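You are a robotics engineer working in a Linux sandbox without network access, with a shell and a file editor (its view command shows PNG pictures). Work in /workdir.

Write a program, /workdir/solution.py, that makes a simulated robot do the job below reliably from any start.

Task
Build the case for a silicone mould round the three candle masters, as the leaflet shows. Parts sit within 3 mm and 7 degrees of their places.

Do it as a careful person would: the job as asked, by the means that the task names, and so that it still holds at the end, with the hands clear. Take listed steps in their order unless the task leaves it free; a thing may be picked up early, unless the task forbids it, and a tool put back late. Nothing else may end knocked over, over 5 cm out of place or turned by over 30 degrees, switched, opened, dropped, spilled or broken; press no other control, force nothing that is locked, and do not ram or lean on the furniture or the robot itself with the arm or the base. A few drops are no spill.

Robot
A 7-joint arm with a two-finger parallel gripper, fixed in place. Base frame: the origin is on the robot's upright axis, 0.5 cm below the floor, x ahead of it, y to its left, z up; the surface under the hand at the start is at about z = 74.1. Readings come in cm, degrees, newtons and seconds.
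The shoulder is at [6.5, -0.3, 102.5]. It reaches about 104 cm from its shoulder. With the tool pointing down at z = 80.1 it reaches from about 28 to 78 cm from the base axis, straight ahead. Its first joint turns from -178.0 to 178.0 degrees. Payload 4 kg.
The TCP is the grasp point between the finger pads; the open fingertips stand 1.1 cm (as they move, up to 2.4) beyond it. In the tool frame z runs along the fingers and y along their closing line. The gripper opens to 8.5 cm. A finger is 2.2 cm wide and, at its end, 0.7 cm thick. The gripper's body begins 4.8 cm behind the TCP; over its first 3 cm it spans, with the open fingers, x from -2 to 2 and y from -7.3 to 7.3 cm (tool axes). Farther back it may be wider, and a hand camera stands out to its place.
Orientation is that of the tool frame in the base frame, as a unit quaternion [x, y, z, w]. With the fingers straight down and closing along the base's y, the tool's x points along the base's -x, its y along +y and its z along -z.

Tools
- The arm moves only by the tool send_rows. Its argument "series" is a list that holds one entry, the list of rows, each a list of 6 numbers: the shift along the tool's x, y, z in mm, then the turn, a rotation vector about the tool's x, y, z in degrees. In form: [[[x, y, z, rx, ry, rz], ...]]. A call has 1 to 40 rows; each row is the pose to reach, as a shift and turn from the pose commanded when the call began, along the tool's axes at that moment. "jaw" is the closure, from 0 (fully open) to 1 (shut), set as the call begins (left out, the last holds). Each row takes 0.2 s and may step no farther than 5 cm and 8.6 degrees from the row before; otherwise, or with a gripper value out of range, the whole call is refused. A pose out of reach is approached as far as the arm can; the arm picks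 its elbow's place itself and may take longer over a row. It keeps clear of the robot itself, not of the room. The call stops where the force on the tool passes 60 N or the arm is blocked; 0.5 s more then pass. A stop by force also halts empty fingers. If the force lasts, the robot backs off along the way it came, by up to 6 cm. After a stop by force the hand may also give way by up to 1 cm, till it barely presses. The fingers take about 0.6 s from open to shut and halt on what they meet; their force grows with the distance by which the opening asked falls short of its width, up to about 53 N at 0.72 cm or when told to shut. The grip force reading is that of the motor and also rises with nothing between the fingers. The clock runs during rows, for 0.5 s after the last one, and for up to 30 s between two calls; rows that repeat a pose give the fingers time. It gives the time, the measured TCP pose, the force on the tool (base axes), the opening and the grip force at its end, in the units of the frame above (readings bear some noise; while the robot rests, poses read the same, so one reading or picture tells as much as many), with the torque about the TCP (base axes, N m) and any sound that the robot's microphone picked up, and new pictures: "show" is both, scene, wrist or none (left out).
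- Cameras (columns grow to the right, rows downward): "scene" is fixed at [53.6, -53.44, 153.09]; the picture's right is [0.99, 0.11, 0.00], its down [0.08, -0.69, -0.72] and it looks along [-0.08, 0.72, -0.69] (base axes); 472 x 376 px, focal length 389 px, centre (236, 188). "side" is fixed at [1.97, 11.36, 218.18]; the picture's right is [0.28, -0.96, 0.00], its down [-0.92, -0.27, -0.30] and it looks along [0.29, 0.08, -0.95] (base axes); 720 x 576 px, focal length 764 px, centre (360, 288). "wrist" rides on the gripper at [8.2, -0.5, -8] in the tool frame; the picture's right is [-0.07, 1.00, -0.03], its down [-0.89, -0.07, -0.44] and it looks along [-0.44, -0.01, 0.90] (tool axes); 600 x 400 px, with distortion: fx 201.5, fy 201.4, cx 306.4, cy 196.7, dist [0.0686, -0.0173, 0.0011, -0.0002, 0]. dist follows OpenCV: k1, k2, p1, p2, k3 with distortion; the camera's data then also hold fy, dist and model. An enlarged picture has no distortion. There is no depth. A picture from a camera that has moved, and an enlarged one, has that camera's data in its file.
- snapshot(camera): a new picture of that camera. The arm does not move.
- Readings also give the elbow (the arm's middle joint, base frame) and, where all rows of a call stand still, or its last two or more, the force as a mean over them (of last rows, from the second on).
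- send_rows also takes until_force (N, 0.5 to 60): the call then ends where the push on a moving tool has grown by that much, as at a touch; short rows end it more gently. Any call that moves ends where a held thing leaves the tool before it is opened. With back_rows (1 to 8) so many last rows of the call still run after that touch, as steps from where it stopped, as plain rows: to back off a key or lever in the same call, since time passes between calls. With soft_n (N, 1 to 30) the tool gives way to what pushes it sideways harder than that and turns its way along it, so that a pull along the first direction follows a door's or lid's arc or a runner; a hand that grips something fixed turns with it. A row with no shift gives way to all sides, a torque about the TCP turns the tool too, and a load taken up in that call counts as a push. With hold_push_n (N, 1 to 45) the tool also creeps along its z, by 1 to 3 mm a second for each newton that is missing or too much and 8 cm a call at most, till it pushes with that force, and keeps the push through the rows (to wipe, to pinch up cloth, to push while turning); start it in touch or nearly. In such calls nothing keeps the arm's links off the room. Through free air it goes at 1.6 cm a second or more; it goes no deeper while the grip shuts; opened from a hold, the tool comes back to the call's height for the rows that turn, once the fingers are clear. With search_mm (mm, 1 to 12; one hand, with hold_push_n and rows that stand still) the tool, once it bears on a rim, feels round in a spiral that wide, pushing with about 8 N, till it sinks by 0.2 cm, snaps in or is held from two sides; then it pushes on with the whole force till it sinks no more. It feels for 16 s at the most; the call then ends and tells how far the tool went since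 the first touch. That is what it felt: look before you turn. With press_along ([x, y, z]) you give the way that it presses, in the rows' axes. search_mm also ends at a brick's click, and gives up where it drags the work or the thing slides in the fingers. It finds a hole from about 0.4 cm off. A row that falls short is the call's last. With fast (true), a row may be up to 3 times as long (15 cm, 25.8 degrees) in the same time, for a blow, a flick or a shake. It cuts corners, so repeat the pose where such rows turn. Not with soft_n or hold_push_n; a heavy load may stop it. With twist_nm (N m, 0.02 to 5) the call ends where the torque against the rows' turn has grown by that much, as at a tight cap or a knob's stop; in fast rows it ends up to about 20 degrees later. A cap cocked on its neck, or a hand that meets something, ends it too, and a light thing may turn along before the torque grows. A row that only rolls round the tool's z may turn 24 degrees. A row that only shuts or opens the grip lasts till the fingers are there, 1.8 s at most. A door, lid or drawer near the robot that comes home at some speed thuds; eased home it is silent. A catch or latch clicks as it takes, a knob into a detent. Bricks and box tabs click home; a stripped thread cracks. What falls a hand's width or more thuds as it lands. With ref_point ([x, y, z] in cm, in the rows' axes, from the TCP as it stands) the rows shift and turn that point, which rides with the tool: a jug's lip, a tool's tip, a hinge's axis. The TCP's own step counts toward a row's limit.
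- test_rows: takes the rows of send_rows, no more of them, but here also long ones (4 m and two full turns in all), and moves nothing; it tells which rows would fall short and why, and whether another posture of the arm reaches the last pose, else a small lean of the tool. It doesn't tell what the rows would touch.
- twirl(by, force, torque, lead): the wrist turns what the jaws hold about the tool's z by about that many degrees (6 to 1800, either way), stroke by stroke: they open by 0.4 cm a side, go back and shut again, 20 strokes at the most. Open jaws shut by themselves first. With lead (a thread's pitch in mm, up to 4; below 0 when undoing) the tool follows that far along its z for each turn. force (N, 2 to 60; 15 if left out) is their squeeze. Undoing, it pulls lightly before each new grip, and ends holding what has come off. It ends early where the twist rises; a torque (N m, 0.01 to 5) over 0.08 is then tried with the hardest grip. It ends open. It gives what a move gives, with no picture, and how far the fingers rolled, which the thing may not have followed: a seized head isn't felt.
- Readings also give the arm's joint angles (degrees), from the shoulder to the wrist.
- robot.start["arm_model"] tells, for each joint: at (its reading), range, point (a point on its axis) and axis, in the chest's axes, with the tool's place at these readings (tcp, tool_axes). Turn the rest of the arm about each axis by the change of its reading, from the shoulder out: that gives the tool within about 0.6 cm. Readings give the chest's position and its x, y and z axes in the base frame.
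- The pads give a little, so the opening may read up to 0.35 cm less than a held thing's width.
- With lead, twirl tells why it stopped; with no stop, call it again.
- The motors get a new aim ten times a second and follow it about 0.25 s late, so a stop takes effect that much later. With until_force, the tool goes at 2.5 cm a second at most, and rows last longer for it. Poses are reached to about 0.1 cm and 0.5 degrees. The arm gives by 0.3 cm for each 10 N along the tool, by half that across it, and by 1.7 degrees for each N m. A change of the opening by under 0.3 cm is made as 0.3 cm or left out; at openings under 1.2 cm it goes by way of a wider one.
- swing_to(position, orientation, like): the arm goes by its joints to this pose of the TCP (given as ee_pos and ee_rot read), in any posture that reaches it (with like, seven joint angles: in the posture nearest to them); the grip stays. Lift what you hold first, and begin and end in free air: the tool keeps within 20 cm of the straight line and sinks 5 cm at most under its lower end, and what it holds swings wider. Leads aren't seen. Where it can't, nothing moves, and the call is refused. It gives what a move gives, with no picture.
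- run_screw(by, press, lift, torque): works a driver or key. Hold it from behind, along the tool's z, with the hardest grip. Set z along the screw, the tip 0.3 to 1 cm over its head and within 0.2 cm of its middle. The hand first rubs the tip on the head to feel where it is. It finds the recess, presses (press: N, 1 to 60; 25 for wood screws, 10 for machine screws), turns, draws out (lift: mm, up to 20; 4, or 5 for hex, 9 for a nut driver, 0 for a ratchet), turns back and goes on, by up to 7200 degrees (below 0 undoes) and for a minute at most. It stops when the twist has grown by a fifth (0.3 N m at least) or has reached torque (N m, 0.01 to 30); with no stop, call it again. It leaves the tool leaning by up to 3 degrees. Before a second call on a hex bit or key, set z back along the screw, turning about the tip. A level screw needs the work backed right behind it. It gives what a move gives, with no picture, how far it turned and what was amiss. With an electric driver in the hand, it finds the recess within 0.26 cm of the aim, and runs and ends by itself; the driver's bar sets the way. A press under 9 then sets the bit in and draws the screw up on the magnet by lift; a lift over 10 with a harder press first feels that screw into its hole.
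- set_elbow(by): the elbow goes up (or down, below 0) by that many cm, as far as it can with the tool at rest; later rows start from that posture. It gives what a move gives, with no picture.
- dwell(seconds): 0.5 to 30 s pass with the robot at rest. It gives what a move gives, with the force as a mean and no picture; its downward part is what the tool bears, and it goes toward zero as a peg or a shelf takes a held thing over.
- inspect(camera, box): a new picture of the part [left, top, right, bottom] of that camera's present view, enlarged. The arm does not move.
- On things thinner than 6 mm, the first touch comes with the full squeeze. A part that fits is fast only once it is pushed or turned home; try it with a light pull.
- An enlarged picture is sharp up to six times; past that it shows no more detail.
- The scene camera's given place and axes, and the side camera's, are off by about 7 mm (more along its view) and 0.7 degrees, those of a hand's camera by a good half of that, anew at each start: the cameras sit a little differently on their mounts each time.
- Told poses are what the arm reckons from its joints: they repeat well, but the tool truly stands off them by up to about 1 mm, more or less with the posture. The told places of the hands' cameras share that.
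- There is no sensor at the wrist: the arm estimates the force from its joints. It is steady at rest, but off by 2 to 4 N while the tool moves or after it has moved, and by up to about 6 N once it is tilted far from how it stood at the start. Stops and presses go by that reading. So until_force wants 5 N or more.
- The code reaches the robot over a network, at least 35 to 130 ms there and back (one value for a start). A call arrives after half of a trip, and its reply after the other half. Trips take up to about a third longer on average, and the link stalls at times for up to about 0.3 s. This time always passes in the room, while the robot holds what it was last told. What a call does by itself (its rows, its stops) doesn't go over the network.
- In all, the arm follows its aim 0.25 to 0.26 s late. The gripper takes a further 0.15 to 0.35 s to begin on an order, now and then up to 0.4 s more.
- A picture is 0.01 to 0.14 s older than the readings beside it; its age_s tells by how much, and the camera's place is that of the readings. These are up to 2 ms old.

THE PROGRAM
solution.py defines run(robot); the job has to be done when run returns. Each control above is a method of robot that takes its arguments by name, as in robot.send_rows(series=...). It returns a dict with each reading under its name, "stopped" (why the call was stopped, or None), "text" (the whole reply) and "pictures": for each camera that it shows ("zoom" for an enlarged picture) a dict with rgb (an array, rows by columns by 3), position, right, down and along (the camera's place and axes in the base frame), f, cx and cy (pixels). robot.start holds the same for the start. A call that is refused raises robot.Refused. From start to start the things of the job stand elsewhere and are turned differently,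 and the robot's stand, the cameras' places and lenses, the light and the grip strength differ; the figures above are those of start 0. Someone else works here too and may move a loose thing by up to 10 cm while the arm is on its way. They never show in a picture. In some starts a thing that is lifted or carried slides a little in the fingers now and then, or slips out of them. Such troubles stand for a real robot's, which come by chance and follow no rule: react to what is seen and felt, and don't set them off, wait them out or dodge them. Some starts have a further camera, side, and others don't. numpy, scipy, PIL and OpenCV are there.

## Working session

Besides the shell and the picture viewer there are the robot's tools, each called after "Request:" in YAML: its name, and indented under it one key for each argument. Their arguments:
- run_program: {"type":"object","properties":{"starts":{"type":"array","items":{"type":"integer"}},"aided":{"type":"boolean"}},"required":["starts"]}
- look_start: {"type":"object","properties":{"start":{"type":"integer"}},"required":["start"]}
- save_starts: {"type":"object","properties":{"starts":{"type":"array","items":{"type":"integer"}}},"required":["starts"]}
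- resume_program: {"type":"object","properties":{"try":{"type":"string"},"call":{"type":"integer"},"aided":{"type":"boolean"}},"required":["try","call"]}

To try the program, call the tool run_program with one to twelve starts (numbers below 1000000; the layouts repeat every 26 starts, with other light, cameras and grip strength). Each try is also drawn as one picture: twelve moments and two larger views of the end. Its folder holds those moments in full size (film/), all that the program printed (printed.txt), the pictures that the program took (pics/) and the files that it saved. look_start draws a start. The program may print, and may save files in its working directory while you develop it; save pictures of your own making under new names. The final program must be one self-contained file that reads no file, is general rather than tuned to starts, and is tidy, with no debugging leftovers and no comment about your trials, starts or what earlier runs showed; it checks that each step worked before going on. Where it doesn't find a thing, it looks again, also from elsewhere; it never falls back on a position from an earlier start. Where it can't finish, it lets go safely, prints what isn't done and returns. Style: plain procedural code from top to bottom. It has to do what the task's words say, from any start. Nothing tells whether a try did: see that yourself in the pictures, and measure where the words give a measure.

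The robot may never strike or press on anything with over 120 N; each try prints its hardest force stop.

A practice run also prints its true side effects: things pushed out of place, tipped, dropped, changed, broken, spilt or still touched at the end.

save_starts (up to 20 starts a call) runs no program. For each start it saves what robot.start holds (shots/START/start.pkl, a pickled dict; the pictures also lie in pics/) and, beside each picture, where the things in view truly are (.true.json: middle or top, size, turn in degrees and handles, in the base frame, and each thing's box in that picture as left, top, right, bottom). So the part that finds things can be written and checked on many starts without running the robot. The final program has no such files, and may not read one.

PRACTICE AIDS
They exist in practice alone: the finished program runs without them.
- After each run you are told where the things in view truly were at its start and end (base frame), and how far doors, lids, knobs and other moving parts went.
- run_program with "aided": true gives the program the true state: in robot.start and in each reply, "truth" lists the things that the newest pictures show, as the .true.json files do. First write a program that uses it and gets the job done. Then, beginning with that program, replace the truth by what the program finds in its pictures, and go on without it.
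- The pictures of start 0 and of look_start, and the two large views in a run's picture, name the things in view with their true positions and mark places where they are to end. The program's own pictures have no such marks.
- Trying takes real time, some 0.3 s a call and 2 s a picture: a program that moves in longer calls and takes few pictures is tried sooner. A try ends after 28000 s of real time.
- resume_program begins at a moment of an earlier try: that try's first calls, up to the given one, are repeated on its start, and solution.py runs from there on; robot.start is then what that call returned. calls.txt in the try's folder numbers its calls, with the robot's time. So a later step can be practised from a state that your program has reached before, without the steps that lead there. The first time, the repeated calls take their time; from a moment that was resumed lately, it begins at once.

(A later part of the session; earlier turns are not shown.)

View /workdir/pics/m1.png

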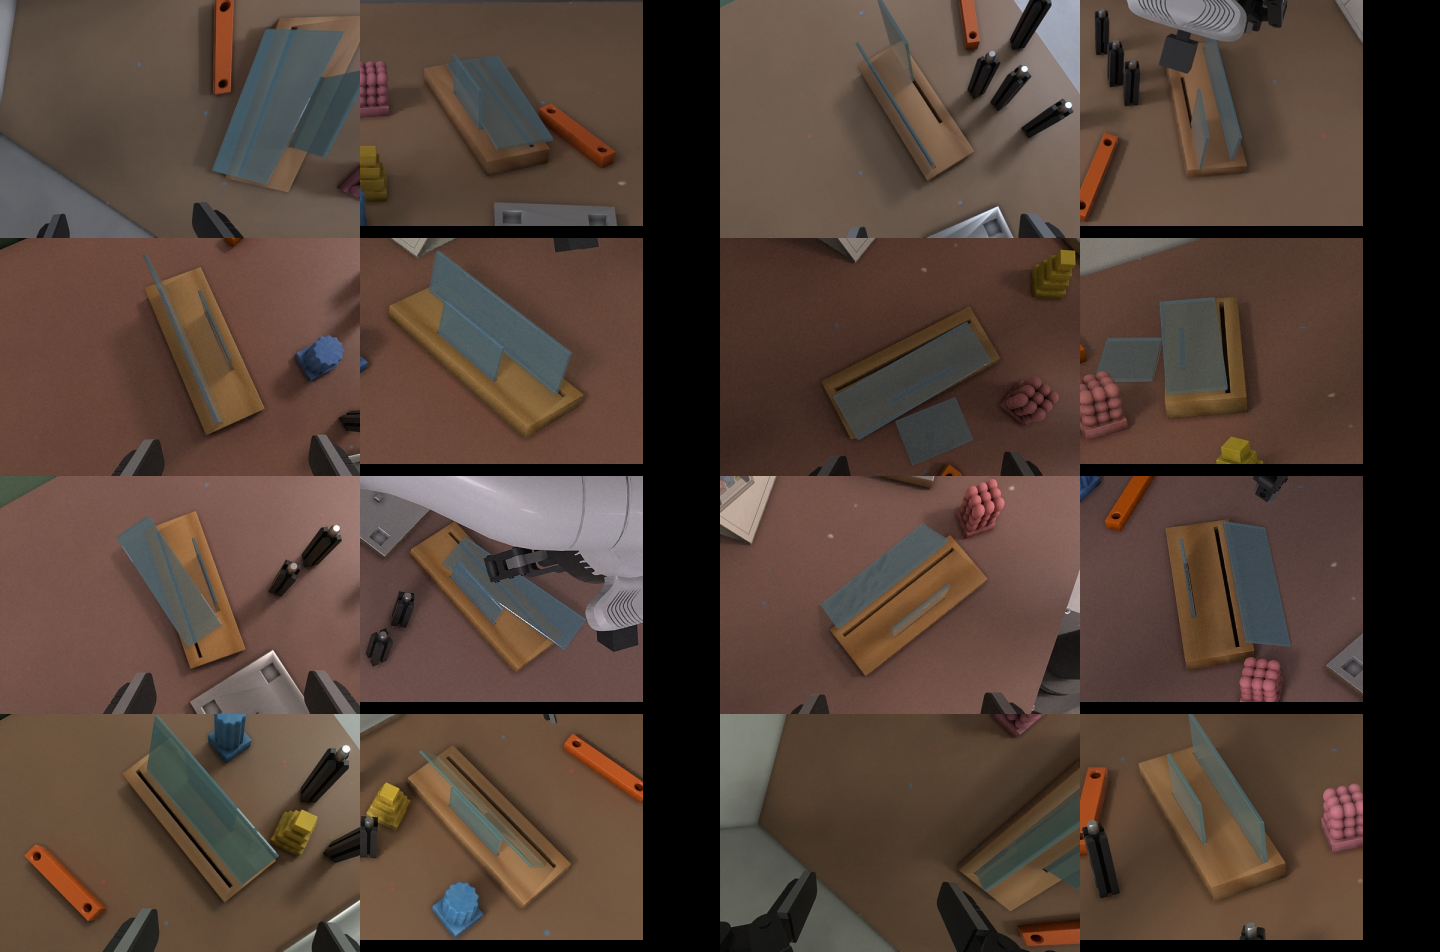

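```bash
cd /workdir && wc -l src/*.py dev/*.py && cat src/10_head.py src/20_geometry.py src/30_motion.py
```

```text
   16 src/10_head.py
  153 src/20_geometry.py
  166 src/30_motion.py
   87 src/40_pictures.py
   69 src/45_colour.py
  108 src/50_fit.py
  118 src/55_plate.py
   85 src/60_find.py
   53 src/62_leaflet.py
   84 src/65_survey.py
   97 src/70_plan.py
  131 src/75_handle.py
   13 src/90_run.py
   66 dev/base.py
   21 dev/cal0.py
   24 dev/col.py
   28 dev/collect.py
   12 dev/ev.py
   34 dev/geo.py
   17 dev/h0.py
   33 dev/h1.py
   19 dev/h2.py
   24 dev/h3.py
   36 dev/lib.py
   12 dev/mont.py
   15 dev/rec.py
   31 dev/replay.py
    9 dev/show.py
    8 dev/t1.py
    7 dev/t2.py
   21 dev/t3.py
    6 dev/truth.py
   82 dev/vis.py
 1685 total
"""Builds the mould case: masters, corner posts, long panels, short panels, tie bars.

Parts are found by colour in the hand camera's pictures, and their poses are
measured by fitting solid models to the picture edges. Lengths are in cm, angles
in degrees and poses are 4 x 4 matrices. A part's origin is the middle of its foot.
"""
from itertools import product
from types import SimpleNamespace

import cv2
import numpy as np
from numpy.linalg import inv, norm
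from scipy import ndimage
from scipy.spatial import ConvexHull
from scipy.spatial.transform import Rotation

MASTERS = ("bubble", "fluted", "stepped")
PANELS = ("long", "short")
COUNTS = {"bubble": 1, "fluted": 1, "stepped": 1, "post": 4, "tie": 2, "long": 2, "short": 2}
NAMES = {"bubble": "bubble master", "fluted": "fluted master", "stepped": "stepped master",
         "post": "corner post", "long": "long panel", "short": "short panel", "tie": "tie bar"}

# Proportions of the kit. Its scale across and its scale upright are measured.
PLATE_TOP, PEG_TOP, SOCKET_FLOOR = 1.6, 2.4, 0.8
POST_SHOULDER, POST_TOP = 7.48, 8.5
PEG_PITCH, POST_X, POST_Y = 6.0, 10.0, 4.75
SLOT_FLOOR, SLOT_Y, BLOCK_TOP = 0.57, 2.2, 2.0

# The arm's links, and the longest stretch from shoulder to wrist that is used.
UPPER_ARM, FOREARM, HAND_LENGTH, STRETCH = 42.08, 31.43, 30.95, 72.9
ELBOW_ASIDE = np.array([-0.5, 0, -1, 0, 0.6, 0, -0.3])
FULL_GAP = 8.53
FINGERS_DOWN = np.diag([1.0, -1.0, -1.0, 1.0])


# ---------------------------------------------------------------- poses

def frame(shift=(0, 0, 0), turn=(0, 0, 0)):
    pose = np.eye(4)
    pose[:3, :3] = cv2.Rodrigues(np.radians(np.array(turn, float)))[0]
    pose[:3, 3] = shift
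    return pose


def upright(place, yaw):
    return frame(place, (0, 0, yaw))


def hand_pose(place, yaw, tilt=0.0, lean=0.0):
    """Fingers down with the camera towards yaw, then turned about the tool's y and x."""
    return upright(place, yaw) @ FINGERS_DOWN @ frame(turn=(0, tilt, 0)) @ frame(turn=(lean, 0, 0))


def raised(pose, by):
    return frame((0, 0, by)) @ pose


def moved(pose, points):
    return np.asarray(points, float) @ pose[:3, :3].T + pose[:3, 3]


def turn_of(pose):
    return Rotation.from_matrix(pose[:3, :3]).as_rotvec(degrees=True)


def heading(vector):
    return np.degrees(np.arctan2(vector[1], vector[0]))


def direction(yaw):
    return np.array([np.cos(np.radians(yaw)), np.sin(np.radians(yaw)), 0.0])


def between(first, last, share):
    step = inv(first) @ last
    return first @ frame(step[:3, 3] * share, turn_of(step) * share)


# ---------------------------------------------------------------- shapes

def cuboid(xs, ys, zs):
    return np.array(list(product(xs, ys, zs)), float)


def brick(half_x, half_y, low, high):
    return cuboid((-half_x, half_x), (-half_y, half_y), (low, high))


def lathed(rings, x=0.0, y=0.0, sides=16):
    return np.array([radius * direction(360 * k / sides) + (x, y, z)
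                     for radius, z in rings for k in range(sides)])


def surface_points(corners, spacing):
    """Points over the faces of a block whose corners are ordered as by cuboid."""
    edges = corners[[4, 2, 1]] - corners[0]
    shares = np.array(list(product(*[np.linspace(0, 1, int(norm(edge) / spacing) + 2) for edge in edges])))
    return corners[0] + shares[((shares == 0) | (shares == 1)).any(1)] @ edges


def make_shape(solids, spacing):
    """A union of convex solids: their faces, and points along their edges."""
    faces, first_face, rows = [], [], []
    for corners in solids:
        hull = ConvexHull(corners)
        planes = hull.equations
        first_face.append(len(faces))
        faces.extend(np.unique(planes.round(6) + 0.0, axis=0))
        for i, k in product(range(len(planes)), range(3)):
            j = hull.neighbors[i, k]
            if j > i and planes[i, :3] @ planes[j, :3] < 0.9999:
                a, b = corners[np.delete(hull.simplices[i], k)]
                count = max(1, round(norm(b - a) / spacing))
                rows += [[a + (b - a) * (n + 0.5) / count, (b - a) / count, planes[i, :3], planes[j, :3]]
                         for n in range(count)]
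    points, steps, left, right = np.array(rows).transpose(1, 0, 2)
    corners = np.vstack(solids)
    low, high = corners.min(0) * (1, 1, 0), corners.max(0)
    box = cuboid(*zip(low, high))
    return SimpleNamespace(faces=np.array(faces), first_face=first_face, points=points, steps=steps,
                           left=left, right=right, low=low, high=high, box=box,
                           skin=surface_points(corners if len(solids) == 1 else box, max(0.5, spacing)))


def make_shapes():
    plinth = brick(2.1, 2.1, 0, 1.1)
    ball = [(0.8 * np.cos(a), 0.77 * np.sin(a)) for a in np.radians(range(-75, 76, 30))]
    balls = [lathed([(r, z + level) for r, z in ball], x, y, 12)
             for x, y, level in product((-1.275, 0, 1.275), (-1.275, 0, 1.275), (1.8, 3.07, 4.34))
             if x or y or level > 4]
    steps = [brick(half, half, 0.1, top) for half, top in ((1.72, 2.4), (1.32, 3.7), (0.92, 5.0))]
    rib = np.vstack([cuboid((0.25, 1), (0.25, 1), (0, 6.95)), cuboid((0.4, 0.88), (0.4, 0.88), [POST_SHOULDER])])
    ribs = [rib * (i, j, 1) for i, j in product((-1, 1), (-1, 1))]
    pin = lathed([(0.5, 7.0), (0.5, 8.15), (0.33, POST_TOP - 0.05)])
    return {
        "plate": make_shape([brick(12.5, 6.75, PLATE_TOP - 0.09, PLATE_TOP - 0.06)], 0.25),
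        "bubble": make_shape([plinth] + balls, 0.2),
        "fluted": make_shape([plinth, lathed([(1.9, 0.9), (1.9, 5.0)], sides=24)], 0.2),
        "stepped": make_shape([plinth] + steps, 0.2),
        "post": make_shape(ribs + [brick(0.5, 0.5, 0, 7.0), pin], 0.15),
        "long": make_shape([brick(9.45, 0.2, 0, 6.37)], 0.2),
        "short": make_shape([brick(4.2, 0.2, 0, 6.37)], 0.15),
        "tie": make_shape([brick(6.0, 1.0, 0.03, 1.55)], 0.2),
        "block": make_shape([brick(10.5, 4.0, 0, BLOCK_TOP - 0.06)], 0.4),
        "leaflet": make_shape([brick(20, 0.1, 0, 28.5)], 0.8),
    }


def fingertip(gap):
    """How far the fingertips stand beyond the TCP at this opening."""
    return np.sqrt(5.75 ** 2 - (gap / 2 - 0.55) ** 2) - 3.3


def hand_boxes(gap):
    """Low and high corners of the boxes that enclose the hand, in the tool frame."""
    tip, y = fingertip(gap), gap / 2
    finger = np.array([[(-1.1, y, tip - 1.2), (1.1, y + 0.85, tip)],
                       [(-1.1, y, tip - 3.8), (1.1, y + 1.45, tip - 1.2)],
                       [(-2.0, y, tip - 6.2), (2.0, y + 3.2, tip - 3.8)],
                       [(-2.0, 0.0, -10.0), (2.0, max(y + 3.2, 6.5), min(tip - 6.2, -4.8))]])
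    other = np.sort(finger * (1, -1, 1), axis=1)
    body = np.array([[(-3.8, -4.4, -12.0), (3.8, 4.4, -6.2)],
                     [(-4.7, -4.7, -34.0), (4.7, 4.7, -10.0)],
                     [(-6.6, -2.5, -13.0), (-3.0, 2.5, -5.8)],
                     [(4.0, -2.6, -14.0), (11.5, 2.6, -6.7)],
                     [(4.0, -4.8, -19.0), (10.0, 4.8, -12.0)]])
    return np.concatenate([finger, other, body])


# ---------------------------------------------------------------- reach and clearance

def posture(w, pose, stretch=STRETCH):
    """Joint angles that give this tool pose with the elbow up, or None."""
    wrist = pose[:3, 3] - HAND_LENGTH * pose[:3, 2] - w.shoulder
    span = norm(wrist)
    if not 30 < span <= stretch or norm(wrist[:2]) < 22:
        return None
    bend = np.arccos((span ** 2 - UPPER_ARM ** 2 - FOREARM ** 2) / (2 * UPPER_ARM * FOREARM))
    slope = (np.arctan2(norm(wrist[:2]), wrist[2])
             - np.arctan2(FOREARM * np.sin(bend), UPPER_ARM + FOREARM * np.cos(bend)))
    slope, bend = np.degrees([slope, bend])
    rest = frame(turn=(0, -slope - bend, 0)) @ frame(turn=(0, 0, -heading(wrist))) @ pose
    twist = -heading(rest[:2, 2])
    nod = np.degrees(np.arccos(np.clip(rest[2, 2], -1, 1)))
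    roll = heading(rest[2, :2])
    if abs(twist) > 100 or not 15 < nod < 112 or abs(roll) > 165:
        return None
    return np.array([heading(wrist), slope, 0.0, bend, twist, nod, roll])


def pose_at(w, joints):
    pose = frame(w.shoulder)
    lengths = (0, 0, 0, UPPER_ARM, FOREARM, 0, HAND_LENGTH)
    axes = np.array([(0, 0, 1), (0, 1, 0), (0, 0, -1), (0, 1, 0), (0, 0, -1), (0, 1, 0), (0, 0, -1)])
    for length, axis, angle in zip(lengths, axes, joints):
        pose = pose @ frame((0, 0, length), axis * angle)
    return pose @ frame(turn=(0, 0, 180))


def bearing(w, place):
    return heading(np.asarray(place)[:2] - w.shoulder[:2])


def within_reach(w, pose, stretch=STRETCH - 0.5):
    """The pose, drawn towards the robot as far as the arm's length demands."""
    wrist = pose[:3, 3] - HAND_LENGTH * pose[:3, 2] - w.shoulder
    excess = norm(wrist[:2]) - np.sqrt(max(stretch ** 2 - wrist[2] ** 2, 1.0))
    return frame(-max(excess + 0.01, 0) * direction(heading(wrist))) @ pose


def solid_pose(w, thing):
    """Takes a thing's model coordinates to the base frame."""
    return thing.pose if thing.kind == "leaflet" else thing.pose @ w.scale


def skin(w, thing):
    """Points spread over a thing's surface, in the base frame."""
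    return moved(solid_pose(w, thing), w.shapes[thing.kind].skin)


def obstacles(w, *except_for):
    clouds = [skin(w, t) for t in w.things if t is not w.held and not any(t is e for e in except_for)]
    return np.vstack(clouds + [np.zeros((0, 3))])


def box_clearance(boxes, points):
    """Least distance from the boxes to the points, up to 3 cm."""
    near = points[((points > boxes[:, 0].min(0) - 3) & (points < boxes[:, 1].max(0) + 3)).all(1)]
    outside = np.maximum(boxes[:, None, 0] - near, near - boxes[:, None, 1]).clip(0)
    return np.sqrt((outside ** 2).sum(2).min(initial=9.0))


def hand_clearance(pose, gap, cloud):
    return box_clearance(hand_boxes(gap), moved(inv(pose), cloud))


def load_clearance(w, pose, cloud):
    """Clearance of the hand and of what it holds."""
    clearance = hand_clearance(pose, w.gap, cloud)
    if w.held is not None:
        shape = w.shapes[w.held.kind]
        box = moved(w.scale, [shape.low, shape.high])[None]
        clearance = min(clearance, box_clearance(box, moved(inv(pose @ w.grip), cloud)))
    return clearance


# ---------------------------------------------------------------- moving

def note(w, reply):
    """Keeps the readings of a reply."""
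    w.reply = reply
    w.tool = frame(reply["ee_pos"], Rotation.from_quat(reply["ee_rot"]).as_rotvec(degrees=True))
    w.gap = reply["finger_gap"]
    if w.held is not None:
        w.held.pose = w.tool @ w.grip


def glide(w, goals, speed=12.0, rest=0, **options):
    """Moves in straight lines through the goals, at cm a second. False if it was stopped."""
    rows, last = [], w.aim
    for goal in goals:
        step = inv(last) @ goal
        count = int(max(norm(step[:3, 3]) / (0.2 * speed), norm(turn_of(step)) / 6.0)) + 1
        for k in range(1, count + 1):
            row = inv(w.aim) @ between(last, goal, k / count)
            rows.append(np.r_[10 * row[:3, 3], turn_of(row)].round(4).tolist())
        last = goal
    rows += rows[-1:] * rest
    if len(rows) > 40:
        halves = [goals[:-1], goals[-1:]] if len(goals) > 1 else [[between(w.aim, last, 0.5)], goals]
        return glide(w, halves[0], speed, **options) and glide(w, halves[1], speed, rest, **options)
    note(w, w.robot.send_rows(series=[rows], **options))
    w.aim = w.tool if w.reply["stopped"] else last
    return not w.reply["stopped"]


def set_gap(w, gap):
    """Sets the opening and waits for the fingers."""
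    glide(w, [w.aim], rest=5, jaw=float(np.clip(1 - gap / FULL_GAP, 0, 1)))


def swing(w, goal):
    """Goes by the joints to a pose in free air, with the elbow aside if need be. False if it did not get there."""
    joints, here = posture(w, goal), np.array(w.reply["joint angles"])
    if joints is None:
        return False
    for swivel in (0, 15, 35):
        try:
            note(w, w.robot.swing_to(position=goal[:3, 3].tolist(), like=(joints + swivel * ELBOW_ASIDE).tolist(),
                                     orientation=Rotation.from_matrix(goal[:3, :3]).as_quat().tolist()))
        except w.robot.Refused:
            if np.abs(joints - here).max() > 100:
                return swing(w, pose_at(w, (here + joints) / 2)) and swing(w, goal)
            continue
        w.aim = w.tool if w.reply["stopped"] else goal
        return not w.reply["stopped"]
    return False


def route_clearance(w, route, cloud):
    """Least clearance on a way by the joints through these poses; below zero if there is no such way."""
    stops = [np.array(w.reply["joint angles"])] + [posture(w, pose) for pose in route]
    if any(joints is None for joints in stops):
        return -1.0
    least = 3.0
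    for first, last in zip(stops, stops[1:]):
        way = [pose_at(w, q) for q in np.linspace(first, last, int(np.abs(last - first).max() / 2.5) + 3)]
        if norm((way[0] + way[-1])[:3, 3] / 2 - pose_at(w, (first + last) / 2)[:3, 3]) > 17:
            return -1.0
        least = min([least] + [load_clearance(w, pose, cloud) for pose in way[1:]])
    return least


def travel(w, goal):
    """Swings to the goal, by a way round where the direct one comes near something."""
    cloud = obstacles(w)
    start, end = np.array(w.reply["joint angles"]), posture(w, goal)
    if end is None:
        return False
    middle = pose_at(w, (start + end) / 2)
    routes = [[goal]]
    for up, inward in ((1, 0), (4, 0), (4, 10), (8, 0), (10, 12)):
        detour = [within_reach(w, frame((0, 0, up) - inward * direction(bearing(w, p[:3, 3]))) @ p)
                  for p in (w.aim, middle, goal)]
        routes += [[detour[1], goal], detour + [goal]]
    best, most = None, 0.3
    for route in routes:
        clearance = route_clearance(w, route, cloud)
        if clearance > most:
            best, most = route, clearance
        if most > 2.0:
            break
    return best is not None and all(swing(w, pose) for pose in best)
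```

```bash
cd /workdir && cat src/40_pictures.py src/45_colour.py src/50_fit.py
```

```text
# ---------------------------------------------------------------- pictures

def told_pose(shot):
    """A camera's pose as the robot tells it."""
    axes = np.column_stack([shot["right"], shot["down"], shot["along"]])
    return frame(shot["position"], Rotation.from_matrix(axes).as_rotvec(degrees=True))


def eye(w, picture):
    """A picture's camera pose, with the measured error of its mount taken out."""
    return picture.told @ w.mount_error[picture.camera]


def pixels(picture, points):
    """Pixels of points given in the camera's frame."""
    return points[..., :2] / np.maximum(points[..., 2:], 0.1) * picture.f + picture.centre


def sample(image, spots, outside=0.0):
    """Values of an image at an array of pixels."""
    flat = np.clip(spots.reshape(-1, 2), -5, 5000).astype(np.float32)
    grid = np.resize(flat, (len(flat) // 1000 + 1, 1000, 2)) if len(flat) else np.zeros((1, 1, 2), np.float32)
    values = cv2.remap(image, grid, None, cv2.INTER_LINEAR, borderValue=(outside,) * 4)
    return values.reshape(-1, *image.shape[2:])[:len(flat)].reshape(spots.shape[:-1] + image.shape[2:])


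def behind_box(low, high, origin, points):
    """Which points a box hides from the origin."""
    rays = points - origin + 1e-9
    a, b = (low - origin) / rays, (high - origin) / rays
    enter, leave = np.minimum(a, b).max(-1), np.maximum(a, b).min(-1)
    return (enter < leave) & (leave > 0) & (enter < 1 - 0.15 / norm(rays, axis=-1))


def behind_hand(picture, points):
    """Which points, given in the camera's frame, the hand hides."""
    origin, points = picture.in_tool[:3, 3], moved(picture.in_tool, points)
    return np.any([behind_box(low, high, origin, points) for low, high in picture.hand], 0)


def make_picture(w, camera, shot):
    """A picture with its camera, and with the mask of what the hand leaves free."""
    picture = SimpleNamespace(camera=camera, told=told_pose(shot), f=shot["f"], maps={},
                              centre=np.array([shot["cx"], shot["cy"]]) - 0.5,
                              rgb=cv2.GaussianBlur(shot["rgb"].astype(np.float32), (0, 0), 0.8))
    if camera == "wrist":
        w.tool = picture.told @ inv(w.mount)
    margin = 0.1 if camera in w.calibrated else 0.7
    picture.in_tool = inv(w.tool) @ eye(w, picture)
    picture.hand = hand_boxes(w.gap)[:9 if camera == "wrist" else None] + [[-margin], [margin]]
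    height, width = picture.rgb.shape[:2]
    spots = np.stack(np.meshgrid(np.linspace(1.5, width - 2.5, width // 4),
                                 np.linspace(1.5, height - 2.5, height // 4)), -1)
    hidden = behind_hand(picture, 300 * np.dstack([(spots - picture.centre) / picture.f, np.ones(spots.shape[:2])]))
    picture.inside = np.pad(np.ones((height - 8, width - 8), np.float32), 4)
    picture.free = picture.inside * (cv2.resize(hidden.astype(np.float32), (width, height)) < 0.2)
    return picture


def take_picture(w, points=None, margin=1.5, camera="wrist"):
    """An enlarged picture of these points, or of the hand camera's wide view."""
    lens = w.robot.start["pictures"][camera]
    size = np.array(lens["rgb"].shape[1::-1], float)
    low, high = np.array([0.13, 0.0]) * size, np.array([0.87, 0.74]) * size
    if points is not None:
        pose = (w.tool @ w.mount if camera == "wrist" else told_pose(lens)) @ w.mount_error[camera]
        seen = moved(inv(pose), points)
        depth = np.maximum(seen[:, 2:], 2.0)
        low, high = [((seen[:, :2] + side) / depth * lens["f"] + (lens["cx"], lens["cy"])).clip(0, size)
                     for side in (-margin, margin)]
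        low, high = low.min(0), high.max(0)
        half = size / 2 * np.clip(((high - low) / size).max(), 1 / 6, 1)
        middle = np.clip((low + high) / 2, half, size - half)
        low, high = middle - half, middle + half
    reply = w.robot.inspect(camera=camera, box=np.r_[low, high].round().astype(int).tolist())
    return make_picture(w, camera, reply["pictures"]["zoom"])


def view_pose(w, target, yaw, height, tilt=0.0, lean=0.0, aside=0.0):
    """A tool pose whose camera, so high over the target, has it in clear view of the fingers."""
    slant = np.degrees(np.arctan2(-w.mount[0, 2], w.mount[2, 2])) / 2 - 3 - tilt
    camera = (target + (0, 0, height) + height * np.tan(np.radians(slant)) * direction(yaw)
              + aside * direction(yaw + 90))
    pose = hand_pose((0, 0, 0), yaw, tilt, lean)
    return within_reach(w, frame(camera - (pose @ w.mount)[:3, 3]) @ pose)


# ---------------------------------------------------------------- colours

def tint(rgb):
    """Two coordinates of a colour that do not depend on its brightness."""
    logs = np.log(np.asarray(rgb, np.float32) + 4)
    return np.stack([logs[..., 0] - logs[..., 1], logs[..., 2] - logs[..., 1]], -1)


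def ramp(value, zero, one):
    return np.clip((value - zero) / (one - zero), 0, 1).astype(np.float32)


def guess_colours(w, picture):
    """First guess of neutral grey and of the table's colour, from one wide picture."""
    colours = picture.rgb[::3, ::3][picture.free[::3, ::3] > 0]
    colours = colours[colours.max(1) > 0.45 * np.percentile(colours.max(1), 90)]
    tints = tint(colours)
    w.grey = np.median(colours[colours.min(1) >= np.percentile(colours.min(1), 80)], 0)
    strength = norm(tints - tint(w.grey), axis=1)
    w.table_colour = np.median(colours[strength >= np.percentile(strength, 60)], 0)


def colours_at(w, pictures, points):
    """The colours that these points have in the pictures that show them."""
    spots = [pixels(picture, moved(inv(eye(w, picture)), points)) for picture in pictures]
    return np.vstack([sample(p.rgb, s)[sample(p.free, s) > 0.9] for p, s in zip(pictures, spots)])


def measure_colours(w, pictures):
    """Takes neutral grey from the plate, and the table's colour from beside it."""
    along = np.linspace(-8, 8, 17)
    w.grey, w.table_colour = [np.median(colours_at(w, pictures, moved(solid_pose(w, w.plate), points)), 0)
                              for points in (cuboid(along, (-3, 3), [PLATE_TOP]), cuboid(along, (-9, 9), [0]))]
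    for picture in pictures:
        picture.maps.clear()


def likeness(w, picture, kind):
    """For each pixel, from 0 to 1, how well its colour suits this kind of thing."""
    if picture.maps:
        return picture.maps[kind]
    tints, table = tint(picture.rgb) - tint(w.grey), tint(w.table_colour) - tint(w.grey)
    hue, purity, value = cv2.split(cv2.cvtColor(np.float32(picture.rgb / w.grey), cv2.COLOR_RGB2HSV))
    brightness = picture.rgb.max(2) / w.table_colour.max()
    warmth = tints @ table / norm(table) / min(norm(table), 0.4)
    lit = ramp(value, 0.25, 0.4)
    foreign = ramp(norm(tints - table, axis=2), 0.06, 0.14) * lit
    grey = ramp(norm(tints, axis=2) / min(norm(table), 0.4), 0.6, 0.3) * ramp(value, 0.3, 0.45)

    def hued(middle, width):
        return ramp(np.abs((hue - middle + 180) % 360 - 180), width + 5, width)

    panel = (0.45 * ramp(warmth, 0.7, 0.3) + 0.55 * ramp(tints[..., 0], -0.02, -0.1)) * ramp(purity, 0.45, 0.35) * lit
    picture.maps = {
        "table": ramp(norm(tints - table, axis=2) / norm(table), 0.6, 0.35),
        "plate": grey,
        "leaflet": grey,
        "bubble": hued(-9, 21) * ramp(purity, 0.18, 0.28) * foreign,
        "fluted": hued(208, 24) * ramp(purity, 0.25, 0.38) * lit,
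        "stepped": hued(47, 13) * ramp(purity, 0.45, 0.57) * foreign,
        "tie": hued(20, 14) * ramp(purity, 0.52, 0.64) * foreign,
        "post": ramp(brightness, 0.75, 0.45) * ramp(warmth, 1.0, 0.6),
        "long": panel,
        "short": panel,
        "block": hued(30, 18) * ramp(purity, 0.2, 0.3) * np.maximum(foreign, ramp(brightness, 1.0, 1.3)),
    }
    return picture.maps[kind]


# ---------------------------------------------------------------- fitting models to edges

def rays_hit(shape, origin, rays):
    """Which rays from the origin meet the shape."""
    slope = rays @ shape.faces[:, :3].T + 1e-12
    reach = -(shape.faces[:, :3] @ origin + shape.faces[:, 3]) / slope
    enter = np.maximum.reduceat(np.where(slope < 0, reach, -np.inf), shape.first_face, axis=1)
    leave = np.minimum.reduceat(np.where(slope > 0, reach, np.inf), shape.first_face, axis=1)
    return (enter < leave).any(1)


def unhidden(w, picture, points, others):
    """Which points, given in the base frame, are in the picture and behind neither the hand nor the others."""
    ahead = moved(inv(eye(w, picture)), points)
    seen = (sample(picture.inside, pixels(picture, ahead)) > 0.9) & ~behind_hand(picture, ahead)
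    for thing in others:
        if thing.kind != "leaflet":
            back, shape = inv(solid_pose(w, thing)), w.shapes[thing.kind]
            seen &= ~behind_box(shape.low, shape.high, moved(back, eye(w, picture)[:3, 3]), moved(back, points))
    return seen


def outline(shape, picture, to_camera):
    """Model points on the shape's outline, their pixels, and the outward normals there."""
    back = inv(to_camera)
    sight = back[:3, 3] - shape.points
    rim = np.flatnonzero(((sight * shape.left).sum(1) > 0) != ((sight * shape.right).sum(1) > 0))
    points = shape.points[rim]
    seen = moved(to_camera, points)
    spots = pixels(picture, seen)
    along = pixels(picture, moved(to_camera, points + 0.1 * shape.steps[rim])) - spots
    outward = pixels(picture, moved(to_camera, points + 0.01 * (shape.left + shape.right)[rim])) - spots
    normals = along[:, ::-1] * (1, -1) / (norm(along, axis=1, keepdims=True) + 1e-12)
    normals *= np.sign((normals * outward).sum(1, keepdims=True))
    beside = np.c_[(spots + 2 * normals - picture.centre) / picture.f, np.ones(len(spots))]
    keep = (seen[:, 2] > 1) & ~rays_hit(shape, back[:3, 3], beside @ back[:3, :3].T)
    return points[keep], spots[keep], normals[keep]


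def find_edges(w, picture, kind, spots, normals, reach):
    """For each outline pixel, the offset along its normal to the likeliest edge; NaN if there is none."""
    offsets = np.arange(-reach - 1, reach + 1.1, 0.5)
    lines = spots[:, None] + offsets[:, None] * normals[:, None]
    along = (normals[:, ::-1] * (1, -1))[:, None]
    profile = sum(sample(picture.rgb, lines + k * along) for k in (-1.5, 0, 1.5)) / 3
    strength = norm(np.diff(np.sqrt(profile), axis=1)[:, 1:] + np.diff(np.sqrt(profile), axis=1)[:, :-1], axis=2)
    before, here, after = strength[:, :-2], strength[:, 1:-1], strength[:, 2:]
    lines, offsets = lines[:, 2:-2], offsets[2:-2]
    suits = likeness(w, picture, kind)
    contrast = sample(suits, lines - 2.5 * normals[:, None]) - sample(suits, lines + 2.5 * normals[:, None])
    peaks = (here >= before) & (here >= after) & (here > 0.13) & (sample(picture.inside, lines) > 0.9)
    merit = peaks * np.sqrt(here) * (0.5 + contrast.clip(-0.3)) * np.exp(-0.5 * (offsets / reach) ** 2)
    pick = np.arange(len(spots)), merit.argmax(1)
    curve = np.minimum(before[pick] - 2 * here[pick] + after[pick], -1e-6)
    found = offsets[pick[1]] + 0.25 * np.clip((before[pick] - after[pick]) / curve, -1, 1)
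    return np.where(merit[pick] > 0, found, np.nan)


def fit(w, sights, place, spread, reaches=(8, 5, 3, 3)):
    """Fits parameters, which start at zero with the given spread, to the edges in pictures.

    A sight is a kind, a picture and the things that may be in the way. place(parameters) gives,
    for each sight, the matrix from the model to the camera. The result holds the parameters,
    their remaining spread and, for each sight, how many outline points are in view and how many
    of them lie on an edge.
    """
    spread = np.asarray(spread, float)
    values = np.zeros(len(spread))
    for reach in reaches:
        matches, in_view = [], []
        for (kind, picture, others), to_camera in zip(sights, place(values)):
            points, spots, normals = outline(w.shapes[kind], picture, to_camera)
            keep = unhidden(w, picture, moved(eye(w, picture) @ to_camera, points), others)
            points, spots, normals = points[keep], spots[keep], normals[keep]
            offsets = find_edges(w, picture, kind, spots, normals, reach)
            keep = np.isfinite(offsets)
            matches.append((picture, points[keep], (spots + offsets[:, None] * normals)[keep], normals[keep]))
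            in_view.append(len(points))

        def misses(trial):
            return [((pixels(picture, moved(to_camera, points)) - edges) * normals).sum(1)
                    for (picture, points, edges, normals), to_camera in zip(matches, place(trial))]

        miss = np.concatenate(misses(values))
        slopes = np.column_stack([(np.concatenate(misses(values + step)) - miss) * 1000
                                  for step in np.diag(spread / 1000)])
        change = np.zeros(len(spread))
        for width in np.geomspace(reach / 2, max(0.5, reach / 8), 8):
            weights = 0.25 / (1 + ((miss + slopes @ change) / width) ** 2) ** 2
            normal = slopes.T @ (weights[:, None] * slopes) + np.eye(len(spread))
            change = -np.linalg.solve(normal, slopes.T @ (weights * miss) + values / spread)
        values = values + change * spread
    on_edge = np.array([(np.abs(miss) < min(1.0 + 0.0012 * match[0].f, 2.0)).sum()
                        for miss, match in zip(misses(values), matches)])
    return SimpleNamespace(values=values, spread=np.sqrt(np.diag(inv(normal))) * spread, in_view=np.array(in_view),
                           on_edge=on_edge, share=on_edge.sum() / max(sum(in_view), 20))


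def fit_pose(w, kind, pose, pictures, others, spread, reaches=(8, 5, 3, 3)):
    """Refines a pose by a shift and a turn along its own axes. The result also holds the pose."""
    scale = np.eye(4) if kind == "leaflet" else w.scale
    views = [inv(eye(w, picture)) @ pose for picture in pictures]
    result = fit(w, [(kind, picture, others) for picture in pictures],
                 lambda v: [view @ frame(v[:3], v[3:]) @ scale for view in views], spread, reaches)
    result.pose = pose @ frame(result.values[:3], result.values[3:])
    return result
```

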